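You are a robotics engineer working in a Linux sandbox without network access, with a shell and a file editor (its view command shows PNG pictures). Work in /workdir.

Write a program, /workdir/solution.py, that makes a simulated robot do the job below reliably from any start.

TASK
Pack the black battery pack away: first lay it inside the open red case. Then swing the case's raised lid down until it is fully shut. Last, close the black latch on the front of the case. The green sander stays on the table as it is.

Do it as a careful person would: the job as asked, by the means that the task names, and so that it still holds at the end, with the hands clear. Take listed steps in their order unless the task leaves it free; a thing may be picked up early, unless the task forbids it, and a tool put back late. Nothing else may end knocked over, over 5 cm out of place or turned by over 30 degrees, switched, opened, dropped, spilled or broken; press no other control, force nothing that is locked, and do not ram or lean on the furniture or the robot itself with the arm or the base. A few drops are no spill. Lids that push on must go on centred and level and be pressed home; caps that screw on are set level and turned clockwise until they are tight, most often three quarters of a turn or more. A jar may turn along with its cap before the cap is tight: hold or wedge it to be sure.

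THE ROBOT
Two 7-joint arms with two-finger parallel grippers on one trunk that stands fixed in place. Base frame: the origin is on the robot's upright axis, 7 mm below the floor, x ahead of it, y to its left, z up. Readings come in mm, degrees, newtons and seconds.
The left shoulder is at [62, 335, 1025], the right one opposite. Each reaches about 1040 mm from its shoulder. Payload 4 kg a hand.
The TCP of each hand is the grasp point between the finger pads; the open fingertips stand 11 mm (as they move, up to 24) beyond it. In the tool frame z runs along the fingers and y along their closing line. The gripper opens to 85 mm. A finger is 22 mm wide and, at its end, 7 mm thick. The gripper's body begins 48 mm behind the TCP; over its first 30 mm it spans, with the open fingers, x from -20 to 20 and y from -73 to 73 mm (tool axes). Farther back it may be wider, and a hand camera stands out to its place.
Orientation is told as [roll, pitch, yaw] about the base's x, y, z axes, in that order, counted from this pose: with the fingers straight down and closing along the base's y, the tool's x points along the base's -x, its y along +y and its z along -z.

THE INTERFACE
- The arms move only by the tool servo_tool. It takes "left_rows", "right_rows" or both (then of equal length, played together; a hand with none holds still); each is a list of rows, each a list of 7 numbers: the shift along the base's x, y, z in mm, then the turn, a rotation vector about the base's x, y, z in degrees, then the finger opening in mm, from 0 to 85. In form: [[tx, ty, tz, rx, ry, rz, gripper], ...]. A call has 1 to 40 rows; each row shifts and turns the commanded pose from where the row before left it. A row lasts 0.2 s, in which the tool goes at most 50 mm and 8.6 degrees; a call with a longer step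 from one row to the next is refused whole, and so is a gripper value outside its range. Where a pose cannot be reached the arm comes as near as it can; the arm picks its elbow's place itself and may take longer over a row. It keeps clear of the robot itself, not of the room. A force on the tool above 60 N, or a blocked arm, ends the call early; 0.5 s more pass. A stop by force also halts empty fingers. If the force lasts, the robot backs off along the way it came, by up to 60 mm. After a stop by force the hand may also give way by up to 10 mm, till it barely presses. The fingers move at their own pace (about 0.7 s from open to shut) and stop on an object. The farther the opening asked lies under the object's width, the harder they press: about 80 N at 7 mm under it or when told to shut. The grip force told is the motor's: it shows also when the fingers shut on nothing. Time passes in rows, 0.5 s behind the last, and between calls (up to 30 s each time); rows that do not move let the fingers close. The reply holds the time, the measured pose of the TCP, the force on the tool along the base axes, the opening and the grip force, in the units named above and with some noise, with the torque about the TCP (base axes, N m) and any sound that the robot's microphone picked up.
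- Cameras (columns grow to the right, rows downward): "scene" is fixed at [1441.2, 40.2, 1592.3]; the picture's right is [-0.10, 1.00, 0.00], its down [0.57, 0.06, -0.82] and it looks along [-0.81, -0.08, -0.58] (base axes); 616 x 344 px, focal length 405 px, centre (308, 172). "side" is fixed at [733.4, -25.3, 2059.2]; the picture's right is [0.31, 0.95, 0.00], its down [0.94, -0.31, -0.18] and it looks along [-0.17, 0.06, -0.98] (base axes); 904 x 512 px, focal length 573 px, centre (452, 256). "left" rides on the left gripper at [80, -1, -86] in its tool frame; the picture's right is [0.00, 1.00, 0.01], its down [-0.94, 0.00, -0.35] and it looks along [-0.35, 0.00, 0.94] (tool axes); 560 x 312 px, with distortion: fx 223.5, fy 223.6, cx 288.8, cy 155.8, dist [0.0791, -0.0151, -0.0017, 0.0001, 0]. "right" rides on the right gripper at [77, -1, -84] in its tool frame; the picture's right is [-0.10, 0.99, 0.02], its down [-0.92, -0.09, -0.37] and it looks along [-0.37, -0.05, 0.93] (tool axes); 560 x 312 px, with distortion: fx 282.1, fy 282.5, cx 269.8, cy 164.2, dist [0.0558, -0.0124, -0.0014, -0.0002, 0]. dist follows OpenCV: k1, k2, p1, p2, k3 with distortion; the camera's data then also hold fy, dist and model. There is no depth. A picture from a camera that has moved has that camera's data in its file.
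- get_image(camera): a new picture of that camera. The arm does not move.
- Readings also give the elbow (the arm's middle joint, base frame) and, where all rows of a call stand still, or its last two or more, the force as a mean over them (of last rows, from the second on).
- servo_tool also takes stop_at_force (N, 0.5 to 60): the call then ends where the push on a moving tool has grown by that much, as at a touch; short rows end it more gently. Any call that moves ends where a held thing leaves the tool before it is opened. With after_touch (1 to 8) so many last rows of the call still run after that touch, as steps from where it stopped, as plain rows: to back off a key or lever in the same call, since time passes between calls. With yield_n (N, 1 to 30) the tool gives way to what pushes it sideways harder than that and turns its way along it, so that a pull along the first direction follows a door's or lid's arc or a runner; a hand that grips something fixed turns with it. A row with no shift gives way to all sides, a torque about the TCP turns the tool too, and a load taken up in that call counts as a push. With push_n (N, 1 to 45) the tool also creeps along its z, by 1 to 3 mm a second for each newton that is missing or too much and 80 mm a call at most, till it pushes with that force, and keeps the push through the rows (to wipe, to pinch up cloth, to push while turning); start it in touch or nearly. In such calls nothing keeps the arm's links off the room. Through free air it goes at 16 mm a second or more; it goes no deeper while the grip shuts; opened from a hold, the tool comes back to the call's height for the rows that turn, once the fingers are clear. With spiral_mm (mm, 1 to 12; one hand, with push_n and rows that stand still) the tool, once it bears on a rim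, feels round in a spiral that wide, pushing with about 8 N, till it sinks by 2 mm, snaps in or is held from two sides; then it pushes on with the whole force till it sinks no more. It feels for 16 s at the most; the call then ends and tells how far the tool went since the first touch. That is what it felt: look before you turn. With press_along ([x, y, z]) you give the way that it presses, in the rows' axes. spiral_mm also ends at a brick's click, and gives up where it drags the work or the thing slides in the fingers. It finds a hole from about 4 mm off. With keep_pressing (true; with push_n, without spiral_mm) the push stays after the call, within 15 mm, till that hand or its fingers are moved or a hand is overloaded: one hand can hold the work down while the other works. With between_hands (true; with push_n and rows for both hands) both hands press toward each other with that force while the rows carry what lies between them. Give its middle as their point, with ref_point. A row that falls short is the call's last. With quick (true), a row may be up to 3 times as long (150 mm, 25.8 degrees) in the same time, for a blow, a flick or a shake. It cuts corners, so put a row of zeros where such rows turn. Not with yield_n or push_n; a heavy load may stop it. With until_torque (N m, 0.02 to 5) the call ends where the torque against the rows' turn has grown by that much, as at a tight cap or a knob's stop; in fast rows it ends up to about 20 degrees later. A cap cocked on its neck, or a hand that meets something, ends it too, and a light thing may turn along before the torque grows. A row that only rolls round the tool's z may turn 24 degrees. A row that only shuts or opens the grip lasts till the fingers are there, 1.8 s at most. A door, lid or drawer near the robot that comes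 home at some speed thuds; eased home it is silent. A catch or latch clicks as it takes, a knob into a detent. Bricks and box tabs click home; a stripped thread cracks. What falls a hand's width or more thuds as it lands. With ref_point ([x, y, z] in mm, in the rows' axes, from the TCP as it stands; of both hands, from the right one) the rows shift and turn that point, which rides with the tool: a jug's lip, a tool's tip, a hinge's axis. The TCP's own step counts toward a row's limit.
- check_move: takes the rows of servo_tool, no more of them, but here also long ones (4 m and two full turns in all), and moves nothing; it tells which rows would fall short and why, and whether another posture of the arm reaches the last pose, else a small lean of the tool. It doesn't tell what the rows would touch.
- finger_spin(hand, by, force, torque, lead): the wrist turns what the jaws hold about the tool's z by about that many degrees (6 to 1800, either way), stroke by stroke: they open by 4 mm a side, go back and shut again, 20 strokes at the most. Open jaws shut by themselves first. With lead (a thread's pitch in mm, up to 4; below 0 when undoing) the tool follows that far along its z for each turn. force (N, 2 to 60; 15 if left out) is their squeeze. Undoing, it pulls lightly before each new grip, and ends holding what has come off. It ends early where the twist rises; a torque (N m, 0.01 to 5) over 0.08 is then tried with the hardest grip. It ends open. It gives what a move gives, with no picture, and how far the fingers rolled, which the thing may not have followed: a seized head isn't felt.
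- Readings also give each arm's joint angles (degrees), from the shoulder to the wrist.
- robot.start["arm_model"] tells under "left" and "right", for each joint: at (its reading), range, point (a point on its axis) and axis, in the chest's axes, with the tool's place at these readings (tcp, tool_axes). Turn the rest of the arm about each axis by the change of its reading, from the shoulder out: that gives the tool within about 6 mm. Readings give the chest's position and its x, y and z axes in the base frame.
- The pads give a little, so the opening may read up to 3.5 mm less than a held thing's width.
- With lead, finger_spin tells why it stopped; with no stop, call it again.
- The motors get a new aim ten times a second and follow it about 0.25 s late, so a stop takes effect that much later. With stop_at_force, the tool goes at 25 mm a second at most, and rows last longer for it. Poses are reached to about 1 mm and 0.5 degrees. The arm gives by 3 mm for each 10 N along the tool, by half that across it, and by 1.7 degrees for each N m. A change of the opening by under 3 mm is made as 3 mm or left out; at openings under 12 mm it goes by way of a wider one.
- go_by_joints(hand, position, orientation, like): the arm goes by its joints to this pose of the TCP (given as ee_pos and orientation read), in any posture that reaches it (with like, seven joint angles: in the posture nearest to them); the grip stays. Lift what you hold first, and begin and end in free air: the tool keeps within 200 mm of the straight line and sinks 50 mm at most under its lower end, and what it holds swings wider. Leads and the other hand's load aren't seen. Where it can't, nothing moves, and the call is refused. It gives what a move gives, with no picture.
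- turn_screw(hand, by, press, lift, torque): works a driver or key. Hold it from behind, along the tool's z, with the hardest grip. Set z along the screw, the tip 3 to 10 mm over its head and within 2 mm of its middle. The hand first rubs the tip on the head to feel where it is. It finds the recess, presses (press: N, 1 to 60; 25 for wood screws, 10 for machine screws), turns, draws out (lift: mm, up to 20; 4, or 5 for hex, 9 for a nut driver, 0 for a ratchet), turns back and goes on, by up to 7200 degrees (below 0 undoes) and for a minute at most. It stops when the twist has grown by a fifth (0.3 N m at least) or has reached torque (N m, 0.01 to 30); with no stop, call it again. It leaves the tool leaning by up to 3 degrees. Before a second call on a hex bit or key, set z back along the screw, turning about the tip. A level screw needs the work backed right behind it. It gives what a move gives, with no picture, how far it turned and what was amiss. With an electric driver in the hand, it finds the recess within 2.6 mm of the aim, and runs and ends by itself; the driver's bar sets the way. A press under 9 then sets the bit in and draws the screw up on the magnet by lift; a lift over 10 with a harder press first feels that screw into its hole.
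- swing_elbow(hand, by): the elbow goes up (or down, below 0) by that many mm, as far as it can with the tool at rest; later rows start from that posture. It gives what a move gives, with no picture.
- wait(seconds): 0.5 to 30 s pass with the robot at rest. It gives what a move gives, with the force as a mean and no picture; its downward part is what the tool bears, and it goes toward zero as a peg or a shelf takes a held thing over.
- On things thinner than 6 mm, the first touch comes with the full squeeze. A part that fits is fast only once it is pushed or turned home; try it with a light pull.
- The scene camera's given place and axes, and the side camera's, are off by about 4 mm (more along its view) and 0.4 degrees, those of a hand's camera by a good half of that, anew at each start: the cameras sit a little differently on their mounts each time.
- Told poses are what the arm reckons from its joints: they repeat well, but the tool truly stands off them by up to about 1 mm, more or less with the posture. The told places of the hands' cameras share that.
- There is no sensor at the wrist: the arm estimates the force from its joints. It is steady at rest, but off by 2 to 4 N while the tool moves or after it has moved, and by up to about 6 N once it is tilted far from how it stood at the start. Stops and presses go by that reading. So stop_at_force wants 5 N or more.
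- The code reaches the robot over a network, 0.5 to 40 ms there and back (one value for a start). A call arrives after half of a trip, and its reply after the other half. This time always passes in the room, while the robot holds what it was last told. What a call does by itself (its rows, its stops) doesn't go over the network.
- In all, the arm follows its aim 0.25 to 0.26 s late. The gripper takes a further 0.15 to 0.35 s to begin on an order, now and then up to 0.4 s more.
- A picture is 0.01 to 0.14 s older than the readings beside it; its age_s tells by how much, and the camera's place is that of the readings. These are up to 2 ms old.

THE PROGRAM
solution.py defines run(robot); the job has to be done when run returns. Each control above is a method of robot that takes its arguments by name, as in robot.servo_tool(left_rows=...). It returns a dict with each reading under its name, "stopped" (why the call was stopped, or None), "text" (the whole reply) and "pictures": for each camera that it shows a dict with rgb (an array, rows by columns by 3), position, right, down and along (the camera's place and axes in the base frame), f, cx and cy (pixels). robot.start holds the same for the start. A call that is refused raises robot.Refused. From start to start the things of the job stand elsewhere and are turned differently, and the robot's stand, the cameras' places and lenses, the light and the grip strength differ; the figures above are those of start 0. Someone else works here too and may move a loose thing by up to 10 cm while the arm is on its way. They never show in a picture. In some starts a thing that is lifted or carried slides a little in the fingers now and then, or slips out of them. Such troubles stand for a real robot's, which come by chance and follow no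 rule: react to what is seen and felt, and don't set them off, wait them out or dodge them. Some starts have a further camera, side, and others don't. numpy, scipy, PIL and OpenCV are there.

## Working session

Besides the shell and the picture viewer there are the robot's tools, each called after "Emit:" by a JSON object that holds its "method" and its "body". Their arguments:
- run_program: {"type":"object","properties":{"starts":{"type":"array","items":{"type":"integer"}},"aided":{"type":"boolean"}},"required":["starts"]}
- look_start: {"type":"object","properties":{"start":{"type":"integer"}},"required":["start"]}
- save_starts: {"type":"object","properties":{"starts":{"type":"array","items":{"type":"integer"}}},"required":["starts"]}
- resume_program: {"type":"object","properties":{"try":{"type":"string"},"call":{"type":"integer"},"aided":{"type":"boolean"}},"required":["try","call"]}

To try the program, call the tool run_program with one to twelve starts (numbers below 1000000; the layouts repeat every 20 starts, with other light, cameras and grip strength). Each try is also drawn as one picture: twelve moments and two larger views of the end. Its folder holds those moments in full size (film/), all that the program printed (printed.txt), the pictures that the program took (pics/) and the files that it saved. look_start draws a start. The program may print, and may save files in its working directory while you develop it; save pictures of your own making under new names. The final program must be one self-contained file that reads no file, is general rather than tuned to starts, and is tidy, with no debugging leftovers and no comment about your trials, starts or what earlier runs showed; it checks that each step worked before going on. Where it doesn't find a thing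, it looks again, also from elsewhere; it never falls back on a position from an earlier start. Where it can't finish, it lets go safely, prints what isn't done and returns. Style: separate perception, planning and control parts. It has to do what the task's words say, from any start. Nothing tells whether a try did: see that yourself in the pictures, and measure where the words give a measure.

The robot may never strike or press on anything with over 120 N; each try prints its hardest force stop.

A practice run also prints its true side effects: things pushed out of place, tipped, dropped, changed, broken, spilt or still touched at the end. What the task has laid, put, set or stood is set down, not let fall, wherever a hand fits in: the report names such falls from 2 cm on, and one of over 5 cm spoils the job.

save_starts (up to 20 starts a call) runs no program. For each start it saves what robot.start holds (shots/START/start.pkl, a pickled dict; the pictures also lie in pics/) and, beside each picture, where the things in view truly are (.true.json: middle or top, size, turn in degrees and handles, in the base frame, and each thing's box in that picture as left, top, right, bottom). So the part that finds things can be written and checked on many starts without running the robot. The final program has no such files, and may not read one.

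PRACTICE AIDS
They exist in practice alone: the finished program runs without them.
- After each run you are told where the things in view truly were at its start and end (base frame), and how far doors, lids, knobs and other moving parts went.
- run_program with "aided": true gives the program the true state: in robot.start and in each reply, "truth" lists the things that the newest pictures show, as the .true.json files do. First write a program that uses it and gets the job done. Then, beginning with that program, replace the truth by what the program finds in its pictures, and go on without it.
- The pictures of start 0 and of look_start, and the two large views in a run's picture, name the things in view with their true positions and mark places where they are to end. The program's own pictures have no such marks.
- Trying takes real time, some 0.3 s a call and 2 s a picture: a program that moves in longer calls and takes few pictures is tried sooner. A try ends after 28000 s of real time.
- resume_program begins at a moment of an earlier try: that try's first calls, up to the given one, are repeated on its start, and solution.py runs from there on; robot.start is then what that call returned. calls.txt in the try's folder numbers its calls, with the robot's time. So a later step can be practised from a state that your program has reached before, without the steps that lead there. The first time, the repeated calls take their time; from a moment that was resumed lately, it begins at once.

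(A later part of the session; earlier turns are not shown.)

```bash
cd /workdir && cat src/4_control.py
```

```text
# ======================================================================================
# Control
# ======================================================================================

FREE_STEP, CAREFUL_STEP, FEELING_STEP = 30.0, 12.0, 2.0
MAX_TURN = 8.0
MAX_ROWS = 40


class Unfinished(Exception):
    """A step of the job cannot be completed."""


class Outcome(Enum):
    ARRIVED = auto()
    SHORT = auto()
    TOUCHED = auto()
    LOST_HOLD = auto()


class Arm:
    """One arm with its gripper."""

    def __init__(self, rig, name, side):
        self.rig, self.name, self.side = rig, name, side
        self.opening = WIDE_OPEN

    @property
    def pose(self):
        readings = self.rig.readings
        turn = Rotation.from_euler("xyz", readings[f"{self.name}_orientation"], degrees=True)
        return Pose(np.array(readings[f"{self.name}_ee_pos"], float), turn.as_matrix() @ FINGERS_DOWN)

    @property
    def gap(self):
        return self.rig.readings[f"{self.name}_finger_gap"]

    @property
    def force(self):
        return np.array(self.rig.readings[f"{self.name}_wrist_force"], float)

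    def _rows(self, path, step, turn):
        rows = []
        for start, goal in zip([self.pose, *path], path):
            shift, twist = start.step_to(goal)
            count = int(max(np.linalg.norm(shift) / step, np.linalg.norm(twist) / turn)) + 1
            rows += [[*map(float, shift / count), *map(float, twist / count), float(self.opening)]] * count
        return rows

    def _play(self, rows, **options):
        for first in range(0, len(rows), MAX_ROWS):
            stopped = self.rig.call("servo_tool", **{f"{self.name}_rows": rows[first:first + MAX_ROWS]},
                                    **options)["stopped"]
            if stopped:
                return Outcome.LOST_HOLD if "left the tool" in stopped else Outcome.TOUCHED
        return None

    def move(self, *path, step=FREE_STEP, **options):
        """Follow straight lines through the poses, `step` mm a row, and tell how it ended."""
        for remaining in [path] if "stop_at_force" in options else [path, path[-1:]]:
            outcome = self._play(self._rows(remaining, step, MAX_TURN), **options)
            if outcome:
                return outcome
            shift, twist = self.pose.step_to(path[-1])
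            if np.linalg.norm(shift) < 6 and np.linalg.norm(twist) < 4:
                return Outcome.ARRIVED
        return Outcome.SHORT

    def travel(self, *path, **options):
        """Move through what should be free air."""
        if self.move(*path, **options) is Outcome.TOUCHED:
            raise Unfinished(f"the {self.name} hand met something on its way")

    def reposture(self, pose):
        """Go to a pose high in free air, ending in the elbow-up posture."""
        orientation = Rotation.from_matrix(pose.axes @ FINGERS_DOWN).as_euler("xyz", degrees=True)
        if self.rig.call("go_by_joints", hand=self.name, position=[float(x) for x in pose.point],
                         orientation=orientation.tolist(), like=elbow_up_posture(pose, self.side))["stopped"]:
            raise Unfinished(f"the {self.name} arm was stopped on its way")

    def reaches(self, *path):
        reply = self.rig.call("check_move", **{f"{self.name}_rows": self._rows(path, 200, 30)})
        return f"{self.name} hand would fall short" not in reply

    def set_fingers(self, opening):
        self.opening = opening
        self._play([[0, 0, 0, 0, 0, 0, float(opening)]])


class Rig:
    """The robot: its arms, its cameras, its latest readings and what it has heard."""

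    def __init__(self, robot):
        self.robot = robot
        self.readings = dict(robot.start)
        self.arms = {name: Arm(self, name, side) for name, side in (("left", 1), ("right", -1))}
        self.cameras = list(robot.start["pictures"])
        self.fixed_cameras = [name for name in self.cameras if name not in self.arms]
        self.mount_errors, self.wood_tints = {}, {}
        self.clicks = 0

    def call(self, control, **arguments):
        reply = getattr(self.robot, control)(**arguments)
        self.readings.update(reply)
        self.clicks += "click" in str(reply.get("heard"))
        return reply

    def move_together(self, shifts, rows):
        """Shift several hands at once; `shifts` maps an arm to its shift."""
        self.call("servo_tool", **{f"{arm.name}_rows": [[*map(float, shift / rows), 0, 0, 0, arm.opening]] * rows
                                   for arm, shift in shifts.items()})

    def _view(self, camera, picture):
        known = {"wood_tint": self.wood_tints.get(camera)}
        if camera in self.arms:
            known.update(tool=self.arms[camera].pose, gap=self.arms[camera].gap)
            if camera not in self.mount_errors:
                self.mount_errors[camera] = measure_mount_error([View(picture, **known)])
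            known.update(mount_error=self.mount_errors[camera])
        view = View(picture, **known)
        self.wood_tints[camera] = view.wood_tint
        return view

    def first_views(self):
        return [self._view(camera, picture) for camera, picture in self.robot.start["pictures"].items()]

    def look(self, *cameras):
        return [self._view(camera, self.call("get_image", camera=camera)["pictures"][camera]) for camera in cameras]


class Job:
    """The steps of the job. The hand on the side of the case's front works; the other helps."""

    def __init__(self, robot):
        self.rig = Rig(robot)
        self.worker, self.helper = self.rig.arms.values()
        self.case = self.case_view = self.sander = self.pack_place = self.held = None
        self.bracing = False

    def look(self):
        return self.rig.look(self.worker.name)[0]

    # ---- Finding things ----

    def survey(self):
        """Find the case and the pack, and give the working arm room."""
        views = self.rig.first_views()
        self.case = find_case(views)
        if self.case is None:
            views = self.search_for_case()
            self.choose_hands()
            self.helper.reposture(parking_path(self.helper.side)[-1])
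        else:
            self.choose_hands()
            self.helper.travel(*parking_path(self.helper.side))
        self.worker.reposture(open_case_viewpoint(self.case))
        views += self.rig.look(self.worker.name, self.helper.name)
        self.case = refine_case(self.case, views)
        pack = spot_pack(self.case, views)
        self.pack_place = pack.centre if pack else None

    def choose_hands(self):
        self.worker, self.helper = sorted(self.rig.arms.values(), key=lambda arm: arm.side != self.case.side)

    def search_for_case(self):
        """Look over the room from further poses; returns the views that show the case."""
        arms = list(self.rig.arms.values())
        for poses in zip(*(room_viewpoints(arm.side) for arm in arms)):
            for arm, pose in zip(arms, poses):
                arm.reposture(pose)
            views = self.rig.look(*self.rig.cameras)
            self.case = find_case(views)
            if self.case:
                return views
        raise Unfinished("the red case was not found")

    def update_case(self):
        """Look at the case again; returns how far it stands from where it was believed to be."""
        views = [self.look()]
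        case = track_case(self.case, views) or track_case(self.case, views + self.rig.look(*self.rig.fixed_cameras))
        if case is None:
            raise Unfinished("the red case is no longer seen")
        moved, self.case, self.case_view = case.distance_to(self.case), case, views[0]
        return moved

    def notice_moved_case(self):
        """A coarse look by the fixed cameras, for when the hand's camera has no good view."""
        case = track_case(self.case, self.rig.look(*self.rig.fixed_cameras))
        if case and np.linalg.norm(case.origin - self.case.origin) > 25:
            self.case = case

    def likely_pack_places(self):
        """Where the pack was last, where the fixed cameras see its like, then all round."""
        tried = []
        if self.pack_place is not None:
            yield self.pack_place
        for place in search_places(self.case):
            pack = spot_pack(self.case, self.rig.look(*self.rig.cameras), ruled_out=tried)
            if pack and self.worker.reaches(table_viewpoint(self.case, pack.centre)):
                tried.append(pack.centre)
                yield pack.centre
            yield place

    def locate_pack(self):
        """Find the pack and the sander in a picture from above."""
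        self.worker.opening = WIDE_OPEN
        for place in self.likely_pack_places():
            viewpoint = table_viewpoint(self.case, place)
            if lid_obstacle(self.case).distance(viewpoint.point) < 90:
                continue
            self.worker.travel(*way_round_lid(self.case, self.worker.pose, viewpoint))
            view = self.look()
            pack = find_pack_near(self.case, view, place)
            if pack:
                self.sander = find_sander(self.case, pack, view) or self.sander
                self.pack_place = pack.centre
                return pack
        raise Unfinished("the battery pack was not found")

    # ---- Step 1: the pack ----

    def stow_pack(self):
        """Lay the pack in the case. One that has dropped in is set down anew, if a hand gets at it."""
        pack = self.locate_pack()
        for _ in range(6):
            picked = self.pick(pack)
            slipped = picked and not self.carry_into_case()
            pack = self.locate_pack()
            if lies_inside(pack, self.case) and not slipped:
                return
        if not lies_inside(pack, self.case):
            raise Unfinished("the battery pack could not be carried into the case")

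    def pick(self, pack):
        """Grip the pack, trying along its length where something keeps the fingers from going deep."""
        azimuth, spare, blocked = azimuth_from_shoulder(pack.centre, self.worker.side), 9, []
        for enough in [GOOD_OVERLAP] * 3 + [LEAST_OVERLAP] * 3:
            grasp = self.hover_over(pack, azimuth, spare, blocked)
            if grasp is None:
                return False
            reached = self.go_astride(grasp)
            if shows_pack(self.look(), grasp.pack):
                if reached.overlap < min(enough, grasp.overlap - 4):
                    blocked.append(reached.pose.point)
                    spare += 8 * (reached.overlap < 4)
                elif self.grip(reached):
                    return True
            self.worker.move(reached.above(55), step=CAREFUL_STEP)
            pack, azimuth = grasp.pack, grasp.azimuth
        return False

    def hover_over(self, pack, azimuth, spare, blocked):
        """Bring the open hand over the pack, following it until a look from there confirms it."""
        obstacles = wall_obstacles(self.case) + ([self.sander] if self.sander else [])
        for _ in range(6):
            grasp = plan_grasp(pack, azimuth, spare, obstacles, blocked)
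            hover, azimuth = grasp.above(55), grasp.azimuth
            if lid_obstacle(self.case).distance(hover.point) < 70 or not self.worker.reaches(hover, grasp.pose):
                return None
            self.worker.opening = WIDE_OPEN
            if self.worker.pose.point[2] > hover.point[2] + 50:
                self.worker.travel(grasp.above(95))
            self.worker.travel(hover, step=CAREFUL_STEP)
            seen = find_pack_near(self.case, self.look(), pack.centre)
            if seen is None:
                return None
            self.pack_place = seen.centre
            if seen.agrees_with(pack, distance=6, turn=4):
                return plan_grasp(seen, azimuth, spare, obstacles, blocked)
            pack = seen
        return None

    def go_astride(self, grasp):
        """Lower the open fingers on both sides of the pack; returns the grasp that was reached."""
        hand = self.worker
        hand.opening = grasp.opening
        hand.move(grasp.above(35), step=5)
        if hand.move(grasp.pose, step=4, stop_at_force=8) is Outcome.TOUCHED:
            hand.move(hand.pose.shifted(2 * UP))
        return grasp._replace(pose=hand.pose)

    def grip(self, grasp):
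        hand = self.worker
        hand.set_fingers(0)
        if abs(hand.gap - grasp.pack.width) > 16:
            hand.set_fingers(grasp.opening)
            return False
        self.held = grasp._replace(pose=hand.pose)
        return True

    def carry(self, *path, **options):
        """Move with the pack in hand; False if it has slipped out."""
        outcome = self.worker.move(*path, **options)
        if outcome is Outcome.LOST_HOLD or self.worker.gap < self.held.pack.width / 2:
            self.pack_place, self.held = self.worker.pose.point, None
            self.worker.set_fingers(WIDE_OPEN)
            self.worker.travel(self.worker.pose.shifted(60 * UP), step=CAREFUL_STEP)
            return False
        if outcome is Outcome.TOUCHED:
            raise Unfinished("the battery pack met something on its way")
        return True

    def carry_into_case(self):
        """Lift the pack, carry it over and set it down; False if it slipped out on the way."""
        grasp = self.held
        lifted = at_carrying_height(self.case, grasp, grasp.pose)
        goal = at_carrying_height(self.case, grasp, resting_pose(self.case, grasp))
        if not (self.carry(lifted, step=20) and self.carry(carrying_waypoint(self.case, lifted, goal, self.sander))):
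            return False
        self.notice_moved_case()
        rest = resting_pose(self.case, grasp)
        if not (self.carry(at_carrying_height(self.case, grasp, rest), step=20)
                and self.carry(rest.shifted(30 * UP), step=CAREFUL_STEP)):
            return False
        self.set_down(rest.shifted(-15 * UP))
        return True

    def set_down(self, lowest):
        """Lower the pack until it is borne, let go of it and lift the hand away."""
        hand = self.worker
        hand.move(lowest, step=3, stop_at_force=8)
        if hand.pose.point[2] > lowest.point[2] + 22:
            hand.move(lowest, step=FEELING_STEP, stop_at_force=16)
        opening, self.pack_place, self.held = min(self.held.pack.width + 18, WIDE_OPEN), hand.pose.point, None
        hand.set_fingers(opening)
        hand.travel(hand.pose.shifted(70 * UP), step=CAREFUL_STEP)

    # ---- Step 2: the lid ----

    def shut_lid(self):
        for _ in range(4):
            felt_shut = False
            if self.case.lid_angle > 20:
                self.swing_lid()
            else:
                felt_shut = self.press_lid()
            self.worker.opening = WIDE_OPEN
            self.worker.travel(shut_case_viewpoint(self.case))
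            self.update_case()
            if felt_shut or self.case.lid_angle < 1.8:
                return
        raise Unfinished(f"the lid stays open by {self.case.lid_angle:.0f} degrees")

    def swing_lid(self):
        """Guide the lid down between the open fingers, then draw the lower one out from under it."""
        hand = self.worker
        hand.travel(open_case_viewpoint(self.case))
        hand.reposture(open_case_viewpoint(self.case))
        self.update_case()
        hand.opening = CAGE_OPENING
        hand.travel(*way_to_lid(self.case))
        for _ in range(3):
            if self.update_case() < 15:
                break
            hand.travel(way_to_lid(self.case)[-1], step=CAREFUL_STEP)
        case = self.case
        astride = astride_lid(case, case.lid_angle)
        hand.travel(astride.withdrawn(40), step=CAREFUL_STEP)
        if (hand.move(astride, step=5, stop_at_force=8) is not Outcome.ARRIVED
                or hand.move(*lid_swing(case)) is not Outcome.ARRIVED):
            hand.travel(hand.pose.withdrawn(70), step=CAREFUL_STEP)
            return
        on_rim = finger_on_rim(case)
        hand.move(on_rim.shifted(15 * UP), step=8)
        hand.move(on_rim.shifted(-8 * UP), step=FEELING_STEP, stop_at_force=6)
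        low = hand.pose.shifted(-5 * UP)
        hand.move(low.shifted(-9 * case.along), low.shifted(-24 * case.along), step=FEELING_STEP)
        hand.travel(low.shifted(35 * UP - 50 * case.along), step=CAREFUL_STEP)

    def press_lid(self):
        """Press a lid that is ajar down with the fingertips; tells whether it went all the way."""
        hand, shut = self.worker, on_lid_top(self.case)
        above = shut.shifted((30 + self.case.width * np.sin(np.radians(self.case.lid_angle))) * UP)
        hand.opening = 0
        hand.travel(above)
        hand.move(shut.shifted(-25 * UP), step=4, stop_at_force=38)
        felt_shut = hand.pose.point[2] < shut.point[2] + 8
        hand.travel(above, step=CAREFUL_STEP)
        return felt_shut

    # ---- Step 3: the latch ----

    def close_latch(self):
        latch = self.locate_latch()
        for _ in range(3):
            self.brace(latch)
            clicked = self.work_latch(latch)
            self.stop_bracing()
            latch = self.locate_latch()
            if clicked and latch.angle < 15:
                if self.case.lid_angle > 4:
                    raise Unfinished("the lid has come ajar")
                self.worker.move(shut_case_viewpoint(self.case))
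                return
        raise Unfinished("the latch did not click shut")

    def locate_latch(self):
        self.worker.opening = WIDE_OPEN
        for viewpoint in latch_viewpoints(self.case):
            self.worker.travel(viewpoint, step=20)
            self.update_case()
            latch = find_latch(self.case, [self.case_view])
            if latch:
                return latch
        raise Unfinished("the latch was not found")

    def brace(self, latch):
        """Back the loose case with the other hand, so that the push on the latch can't shift it."""
        pose, back = brace_pose(latch), -self.case.front
        self.helper.opening = 0
        self.helper.reposture(pose.shifted(250 * UP + 25 * back))
        self.bracing = True
        self.helper.travel(pose.shifted(70 * UP + 25 * back))
        self.helper.travel(pose.shifted(20 * back), step=CAREFUL_STEP)
        if self.helper.move(pose, step=FEELING_STEP, stop_at_force=6) is Outcome.SHORT:
            raise Unfinished("the back of the case is out of reach")

    def stop_bracing(self):
        self.bracing = False
        behind = self.helper.pose.shifted(-20 * self.case.front)
        self.helper.move(behind, behind.shifted(180 * UP), step=20)

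    def work_latch(self, latch):
        """Flip the latch up and press it home; tells whether it clicked."""
        hand, stroke, clicks = self.worker, plan_latch_stroke(latch), self.rig.clicks
        hand.set_fingers(0)
        hand.travel(stroke.ready, step=CAREFUL_STEP)
        hand.move(stroke.under, step=5, stop_at_force=10)
        hand.move(*stroke.lift, step=6)
        hand.move(stroke.push, step=3, stop_at_force=15)
        self.squeeze_case(until=lambda: self.rig.clicks > clicks)
        hand.move(stroke.lift[-1], step=6)
        return self.rig.clicks > clicks

    def squeeze_case(self, until):
        """Press the hands toward each other, a little harder each time, then ease off again."""
        front, depth = self.case.front, 0
        while not until() and depth < 60 and self.worker.force @ front < 44:
            self.rig.move_together({self.worker: -5 * front, self.helper: 5 * front}, rows=3)
            depth += 5
        if depth:
            self.rig.move_together({self.worker: depth * front, self.helper: -depth * front}, rows=depth // 3)

    # ---- Giving up ----

    def let_go(self):
        """Set down what is held and draw both hands clear."""
        hand = self.worker
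        if self.held:
            self.set_down(hand.pose.shifted((self.held.pose.point[2] - 15 - hand.pose.point[2]) * UP))
        hand.move(hand.pose.withdrawn(50), step=5, stop_at_force=15)
        if self.bracing:
            self.stop_bracing()


def run(robot):
    job = Job(robot)
    steps = [(job.stow_pack, "lay the battery pack in the case"),
             (job.shut_lid, "shut the lid"),
             (job.close_latch, "close the latch")]
    try:
        job.survey()
        while steps:
            steps[0][0]()
            steps.pop(0)
    except (Unfinished, robot.Refused) as reason:
        with suppress(Unfinished, robot.Refused):
            job.let_go()
        print(f"Stopped: {reason}. Not done: {'; '.join(name for _, name in steps)}.")
    else:
        print("The battery pack is in the case, the lid is shut and the latch is closed.")
```

```bash
cd /workdir && cat src/1_geometry.py src/3_planning.py
```

```text
"""Lay the battery pack in the red case, swing the lid shut and close the latch.

Lengths are in mm, angles in degrees and forces in newtons, all in the base frame.
The file has four parts: geometry, perception, planning and control.
"""
from contextlib import suppress
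from dataclasses import dataclass, replace
from enum import Enum, auto
from functools import cached_property
from itertools import product
from typing import NamedTuple

import cv2
import numpy as np
from scipy import ndimage, optimize
from scipy.spatial import ConvexHull
from scipy.spatial.transform import Rotation
from scipy.special import expit

# ======================================================================================
# Geometry: the hand, the case and the pack
# ======================================================================================

UP = np.array([0.0, 0.0, 1.0])
FINGERS_DOWN = np.diag([-1.0, 1.0, -1.0])
WIDE_OPEN = 85.0
FINGER_HALF_WIDTH = 11.0
FINGER_THICKNESS = 7.0
LEFT_SHOULDER = np.array([62.0, 335.0, 1025.0])
WRIST_TO_TCP = 310.0


class Pose(NamedTuple):
    """Place of a TCP, and the tool's axes as columns."""
    point: np.ndarray
    axes: np.ndarray

    def shifted(self, by):
        return Pose(self.point + by, self.axes)

    def withdrawn(self, distance):
        return self.shifted(-distance * self.axes[:, 2])

    def step_to(self, other):
        """The shift and the rotation vector that lead to the other pose."""
        return other.point - self.point, Rotation.from_matrix(other.axes @ self.axes.T).as_rotvec(degrees=True)

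    def to_base(self, points):
        return self.point + np.asarray(points, float) @ self.axes.T


class Obstacle:
    """An upright prism over the convex outline of some points."""

    def __init__(self, points, top):
        self.sides = ConvexHull(np.asarray(points)[:, :2]).equations
        self.top = top

    def distance(self, points):
        """Level distance of points from the outline; below 0 inside it."""
        return (points[..., :2] @ self.sides[:, :2].T + self.sides[:, 2]).max(axis=-1)


def unit(vector):
    return np.asarray(vector, float) / np.linalg.norm(vector)


def blend(first, second, angle):
    """The direction `angle` degrees from `first` toward the perpendicular `second`."""
    return first * np.cos(np.radians(angle)) + second * np.sin(np.radians(angle))


def heading(azimuth):
    return blend(np.array([1.0, 0, 0]), np.array([0, 1.0, 0]), azimuth)


def azimuth_of(vector):
    return float(np.degrees(np.arctan2(vector[1], vector[0])))


def wrapped(angle, period=360.0):
    return (angle + period / 2) % period - period / 2


def level_axes(yaw):
    """Level axes turned by `yaw`, as rows."""
    return np.array([heading(yaw), heading(yaw + 90), UP])


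def fingertip_reach(gap):
    """How far the fingertips stand beyond the TCP at this opening."""
    return float(np.interp(gap, [0, 30, 56, 72, 85], [24, 23, 20, 16, 11]))


def rounded_block(length, width, radius, levels):
    """Vertices of a block with round corners; `levels` lists (height, inset) pairs."""
    angles = np.radians([90 * corner + step for corner in range(4) for step in (0, 30, 60, 90)])
    rays = np.column_stack([np.cos(angles), np.sin(angles)])
    signs = np.repeat([[1, 1], [-1, 1], [-1, -1], [1, -1]], 4, axis=0)
    centres = signs * [length / 2 - radius, width / 2 - radius]
    return np.vstack([np.column_stack([centres + rays * (radius - inset), np.full(16, height)])
                      for height, inset in levels])


@dataclass(frozen=True)
class Case:
    """The case. Its own axes run along the hinge (away from the robot), to the front and up."""
    x: float
    y: float
    table: float
    yaw: float
    scale: float = 1.0
    length_ratio: float = 1.0
    height_ratio: float = 1.0
    lid_angle: float = 100.0

    @property
    def side(self):
        """1 if the front faces the robot's left, -1 if it faces its right."""
        return 1 if abs(wrapped(self.yaw)) < 90 else -1

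    @cached_property
    def axes(self):
        return level_axes(self.yaw) * [[self.side], [1], [1]]

    @property
    def along(self):
        return self.axes[0]

    @property
    def front(self):
        return self.axes[1]

    @property
    def origin(self):
        return np.array([self.x, self.y, self.table])

    @property
    def length(self):
        return 360 * self.scale * self.length_ratio

    @property
    def width(self):
        return 280 * self.scale

    @property
    def rim(self):
        return 66 * self.scale * self.height_ratio

    @property
    def lid_depth(self):
        return 44 * self.scale * self.height_ratio

    @property
    def wall(self):
        return 6 * self.scale

    def at(self, along, front, up):
        return self.origin + np.array([along, front, up]) @ self.axes

    def bearing(self, turn):
        """The azimuth `turn` degrees from the hinge's direction toward the front."""
        return azimuth_of(blend(self.along, self.front, turn))

    @property
    def hinge(self):
        return self.at(0, -self.width / 2, self.rim)

    def lid_axes(self, angle):
        """Rows: along the hinge, from the hinge to the lid's free edge, out of the lid's top."""
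        return np.array([self.along, blend(self.front, UP, angle), blend(UP, -self.front, angle)])

    def encloses(self, points, margin=0.0):
        """Whether points lie within the case's outline, seen from above."""
        half = np.array([self.length, self.width]) / 2 + margin
        return np.all(np.abs((points - self.origin) @ self.axes[:2].T) < half, axis=-1)

    def distance_to(self, other):
        """The farthest that any corner stands from the same corner of the other case."""
        return np.linalg.norm(np.vstack(self.solids()) - np.vstack(other.solids()), axis=1).max()

    def solids(self):
        radius, depth = 20 * self.scale, self.lid_depth
        tray = rounded_block(self.length, self.width, radius, [(0, 4), (5, 0), (self.rim - 1, 0)])
        lid = rounded_block(self.length, self.width, radius,
                            [(1, 0), (depth - 7, 0), (depth - 2, 2), (depth, 7)])
        return [self.origin + tray @ self.axes,
                self.hinge + (lid + [0, self.width / 2, 0]) @ self.lid_axes(self.lid_angle)]


@dataclass(frozen=True)
class Latch:
    """The latch: a plate with a window, hinged on the case's front; upright when closed."""
    case: Case
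    offset: float
    angle: float

    @property
    def length(self):
        return 44 * self.case.scale

    @property
    def pivot(self):
        case = self.case
        return case.at(self.offset, case.width / 2 + 7 * case.scale, case.rim - 22 * case.scale)

    def on_plate(self, points):
        """Base-frame places of (across, outward) points given in the nominal size."""
        axes = np.array([self.case.along, blend(UP, self.case.front, self.angle)])
        return self.pivot + self.case.scale * points @ axes


PACK_SIZE = np.array([100.0, 56.0, 48.0])


@dataclass(frozen=True)
class Pack:
    """The battery pack, as a block that rests at the height `foot`."""
    x: float
    y: float
    foot: float
    yaw: float
    length: float
    width: float
    height: float

    @property
    def centre(self):
        return np.array([self.x, self.y, self.foot + self.height / 2])

    @property
    def top(self):
        return self.foot + self.height

    def solids(self):
        block = rounded_block(self.length, self.width, 4,
                              [(1, 1), (self.height - 4, 0), (self.height - 1, 1), (self.height, 3.5)])
        return [[self.x, self.y, self.foot] + block @ level_axes(self.yaw)]

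    def agrees_with(self, other, distance, turn):
        return (np.hypot(self.x - other.x, self.y - other.y) < distance
                and abs(wrapped(self.yaw - other.yaw, 180)) < turn)


# ======================================================================================
# Planning
# ======================================================================================

GRASP_TILT = 25.0
GOOD_OVERLAP, LEAST_OVERLAP = 24.0, 14.0
CAGE_OPENING = 80.0


def tool_axes(fingers, camera_side):
    z = unit(fingers)
    x = unit(camera_side - (camera_side @ z) * z)
    return np.column_stack([x, np.cross(z, x), z])


def leaning(azimuth, tilt):
    """Tool axes with the fingers tilted from straight down toward an azimuth, camera on top."""
    return tool_axes(blend(-UP, heading(azimuth), tilt), blend(heading(azimuth), UP, tilt))


def with_fingertips_at(point, axes):
    """The pose that puts the tips of the shut fingers on a point."""
    return Pose(point - fingertip_reach(0) * axes[:, 2], axes)


def azimuth_from_shoulder(point, side):
    return azimuth_of(point - LEFT_SHOULDER * [1, side, 1])


def elbow_up_posture(pose, side):
    """Joint angles near the elbow-up posture that reaches a pose."""
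    wrist = pose.point - WRIST_TO_TCP * pose.axes[:, 2]
    return [-side * azimuth_from_shoulder(wrist, side), 35, 0, 80, 0, 40, 0]


def parking_path(side):
    """Swings an arm out to its own side, high over the table."""
    return [Pose(np.array([420, side * 330, 1270]), leaning(180 + side * 35, 0)),
            Pose(np.array([400, side * 500, 1250]), leaning(180 + side * 60, 0))]


# ---- Where to look from ----

def room_viewpoints(side):
    return [Pose(np.array([520, side * 260, 1300]), leaning(side * turn, tilt))
            for turn, tilt in ((-15, 55), (10, 45))]


def over_near_end(case, front, height, tilt):
    """A pose over the case's near end, with the hand in line with the arm."""
    point = case.at(-case.length / 2 + 5, front, height * case.scale)
    return Pose(point, leaning(azimuth_from_shoulder(point, case.side), tilt))


def open_case_viewpoint(case):
    return over_near_end(case, 50, 380, 48)


def shut_case_viewpoint(case):
    return Pose(case.at(-case.length / 2 - 20, case.width / 2 + 110, 260), leaning(case.bearing(-48), 68))


def table_viewpoint(case, place):
    """Shows a place on the table and its neighbourhood from above."""
    azimuth = azimuth_from_shoulder(place, case.side) + 15 * case.side
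    point = np.append(place[:2], case.table + 215)
    if case.encloses(point, margin=120):
        return Pose(point - 50 * heading(azimuth) - 30 * UP, leaning(azimuth - 15 * case.side, 30))
    return Pose(point + 60 * heading(azimuth + 60 * case.side), leaning(azimuth, 15))


def search_places(case):
    """Places to look over for the pack: in the case, and between it and the robot."""
    near_end = -case.length / 2
    return [case.at(near_end + along, front, 0)
            for along, front in ((-130, -40), (90, 20), (-200, 100), (-270, -130), (-270, -330))]


# ---- Moving the pack ----

class Grasp(NamedTuple):
    pack: Pack
    pose: Pose
    opening: float

    @property
    def azimuth(self):
        return azimuth_of(self.pose.axes[:, 2])

    def above(self, clearance):
        """The pose over the grasp whose TCP is `clearance` above the pack's top."""
        return self.pose.shifted((self.pack.top + clearance - self.pose.point[2]) * UP)

    @property
    def overlap(self):
        """How far down the pack's sides the shut fingers reach."""
        corner = self.pose.to_base([-FINGER_HALF_WIDTH, 0, fingertip_reach(self.pack.width)])
        return self.pack.top - corner[2]


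def lid_obstacle(case):
    lid = case.solids()[1]
    return Obstacle(lid, lid[:, 2].max())


def wall_obstacles(case):
    corners = np.array([[1, 1], [-1, 1], [-1, -1], [1, -1], [1, 1]])
    half = np.array([case.length, case.width]) / 2
    return [Obstacle([case.at(*(corner * (half - inset)), 0) for corner in ends for inset in (0, case.wall)],
                     case.table + case.rim) for ends in zip(corners, corners[1:])]


def hand_points(gap):
    """Points on the fingers' outsides and the gripper's underside, in the tool frame."""
    inner, tip = gap / 2, fingertip_reach(gap)
    profile = [(FINGER_HALF_WIDTH, inner, tip), (FINGER_HALF_WIDTH, inner + FINGER_THICKNESS, tip),
               (FINGER_HALF_WIDTH, inner + 11, tip - 22), (14, inner + 30, tip - 40), (20, 73, -48), (20, 0, -48)]
    dense = np.vstack([np.linspace(first, second, 8) for first, second in zip(profile, profile[1:])])
    return np.vstack([dense * [x, y, 1] for x in np.linspace(-1, 1, 5) for y in (-1, 1)])


def plan_grasp(pack, azimuth, spare, obstacles, blocked):
    """A grasp across the pack's width, as deep and as central as its neighbours allow.

    The fingers lean along the pack, the way nearer to `azimuth`, and open `spare` wider than
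    the pack. `blocked` lists places of the TCP at which the hand has already met something.
    """
    azimuth += wrapped(pack.yaw - azimuth, 180)
    opening = min(pack.width + spare, WIDE_OPEN)
    options = []
    for offset in np.linspace(-0.28, 0.28, 15) * pack.length:
        pose = Pose(pack.centre + 8 * UP + offset * heading(azimuth), leaning(azimuth, GRASP_TILT))
        points = pose.to_base(hand_points(opening))
        rise = max(np.max((obstacle.top + 2 - points[:, 2]) * expit((2 - obstacle.distance(points)) / 2), initial=0)
                   for obstacle in obstacles)
        felt = [place[2] - pose.point[2] for place in blocked if np.linalg.norm((place - pose.point)[:2]) < 23]
        limit = Grasp(pack, pose, opening).overlap - GOOD_OVERLAP
        options.append((max([rise, *felt]) + 0.35 * abs(offset), pose.shifted(min(rise, limit) * UP)))
    return Grasp(pack, min(options, key=lambda option: option[0])[1], opening)


def lies_inside(pack, case):
    return bool(case.encloses(pack.solids()[0]).all())


def way_round_lid(case, start, goal):
    """A path over the table to the goal, with a detour if the raised lid is in the way."""
    line = np.linspace(start.point, goal.point, 20)
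    distances = lid_obstacle(case).distance(line)
    if distances.min() > min(110, distances[0] - 5, distances[-1] - 5):
        return [goal]
    return [Pose(case.at(-case.length / 2 - 130, 0, line[:, 2].max() - case.table), goal.axes), goal]


def resting_pose(case, grasp):
    """The hand's pose when the held pack rests on the case's floor, within easy reach."""
    spot = case.at(-0.22 * case.length, 0.12 * case.width, case.wall)
    azimuth = azimuth_from_shoulder(spot, case.side)
    off_centre = (grasp.pose.point - grasp.pack.centre) @ heading(grasp.azimuth)
    point = spot + off_centre / 2 * heading(azimuth) + (grasp.pose.point[2] - grasp.pack.foot) * UP
    return Pose(point, leaning(azimuth, GRASP_TILT))


def at_carrying_height(case, grasp, pose):
    """The pose raised until the held pack passes well over the case's rim."""
    height = case.table + case.rim + 30 + grasp.pose.point[2] - grasp.pack.foot
    return Pose(np.append(pose.point[:2], height), pose.axes)


def carrying_waypoint(case, start, goal, sander):
    """A pose on a short way in from the table's edge, off the lid and, if it can, beside the sander."""
    span = goal.point - start.point
    points = np.array([start.point + share * span + aside * np.cross(UP, span)
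                       for share in np.linspace(0.3, 0.7, 9) for aside in np.linspace(-0.4, 0.4, 33)])
    inward = (points - start.point) @ case.along / np.linalg.norm(points - start.point, axis=1).clip(1)
    points = points[inward >= min(0.6, inward.max())]
    legs = np.stack([np.linspace(start.point, points, 15), np.linspace(points, goal.point, 15)])
    toll = 1 + 0.5 * np.maximum(90 - lid_obstacle(case).distance(legs), 0)
    if sander is not None:
        toll += 0.05 * np.clip(55 - sander.distance(legs), 0, 45)
    lengths = np.linalg.norm(legs[:, -1] - legs[:, 0], axis=-1)
    return Pose(points[np.argmin((toll.mean(axis=1) * lengths).sum(axis=0))], goal.axes)


# ---- Shutting the lid ----

def astride_lid(case, angle):
    """The open fingers on both sides of the lid's near edge, so that it cannot fall."""
    along, outward, normal = case.lid_axes(angle)
    fingers = blend(blend(along, -outward, 20), -normal, np.interp(angle, [0, 105], [18, -5]))
    axes = tool_axes(fingers, blend(outward, along, 20))
    across = axes[:, 1] * np.sign(axes[:, 1] @ normal)
    edge = case.hinge - case.length / 2 * along + 0.84 * case.width * outward
    return Pose(edge + (CAGE_OPENING / 2 - 12) * across + 8 * fingers, axes)


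def way_to_lid(case):
    """Levels the hand before turning it aside, so that the wrist bends upward and needn't roll over."""
    return [over_near_end(case, 20, 300, 78), astride_lid(case, case.lid_angle).withdrawn(100)]


def lid_swing(case):
    """The path that brings the lid down until it is only ajar."""
    return [astride_lid(case, angle) for angle in np.linspace(case.lid_angle, 12, 22)[1:]]


def finger_on_rim(case):
    """The pose in which the lower finger's tip, with the lid on it, lies on the case's rim."""
    axes = lid_swing(case)[-1].axes
    across = axes[:, 1] * np.sign(axes[2, 1])
    rim = case.at(-case.length / 2, 0.34 * case.width, case.rim)
    return Pose(rim + (CAGE_OPENING / 2 + FINGER_THICKNESS) * across - 5 * axes[:, 2], axes)


def on_lid_top(case):
    """Shut fingertips on the top of the shut lid, near its front."""
    point = case.at(-0.36 * case.length, 0.33 * case.width, case.rim + case.lid_depth + 7)
    return with_fingertips_at(point, leaning(case.bearing(-35), 40))


# ---- Closing the latch ----

def at_latch(latch, out, up, pitch):
    """Shut fingertips in front of and above the latch's pivot, by shares of the latch's length."""
    case = latch.case
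    point = latch.pivot + latch.length * (out * case.front + up * UP) + 4 * case.front
    return with_fingertips_at(point, leaning(case.bearing(-55), 90 - pitch))


def latch_viewpoints(case):
    """Poses that show the case's front, from its near end on."""
    return [at_latch(Latch(case, share * case.length, 0), out, up, pitch)
            for share, out, up, pitch in ((-0.32, 2.3, 1.4, 20), (-0.36, 2.3, 2.6, 32), (-0.1, 2.6, 2.2, 28))]


class LatchStroke(NamedTuple):
    """Poses that reach under the latch, flip it up, and push its free end against the lid."""
    ready: Pose
    under: Pose
    lift: list
    push: Pose


def plan_latch_stroke(latch):
    lift = [at_latch(latch, 0.68, 0.68, 20), at_latch(latch, 1.0, 0.8, 15), at_latch(latch, 0.8, 0.92, 10)]
    return LatchStroke(at_latch(latch, 1.6, -0.43, 20), at_latch(latch, 0.68, -0.4, 20), lift,
                       at_latch(latch, -0.05, 0.92, 10))


def brace_pose(latch):
    """The other hand's fingertips just behind the case, in line with the push on the latch."""
    case = latch.case
    point = case.at(latch.offset, -case.width / 2 - 9, case.rim + 0.6 * case.lid_depth)
    return with_fingertips_at(point, leaning(case.bearing(45), 45))
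```

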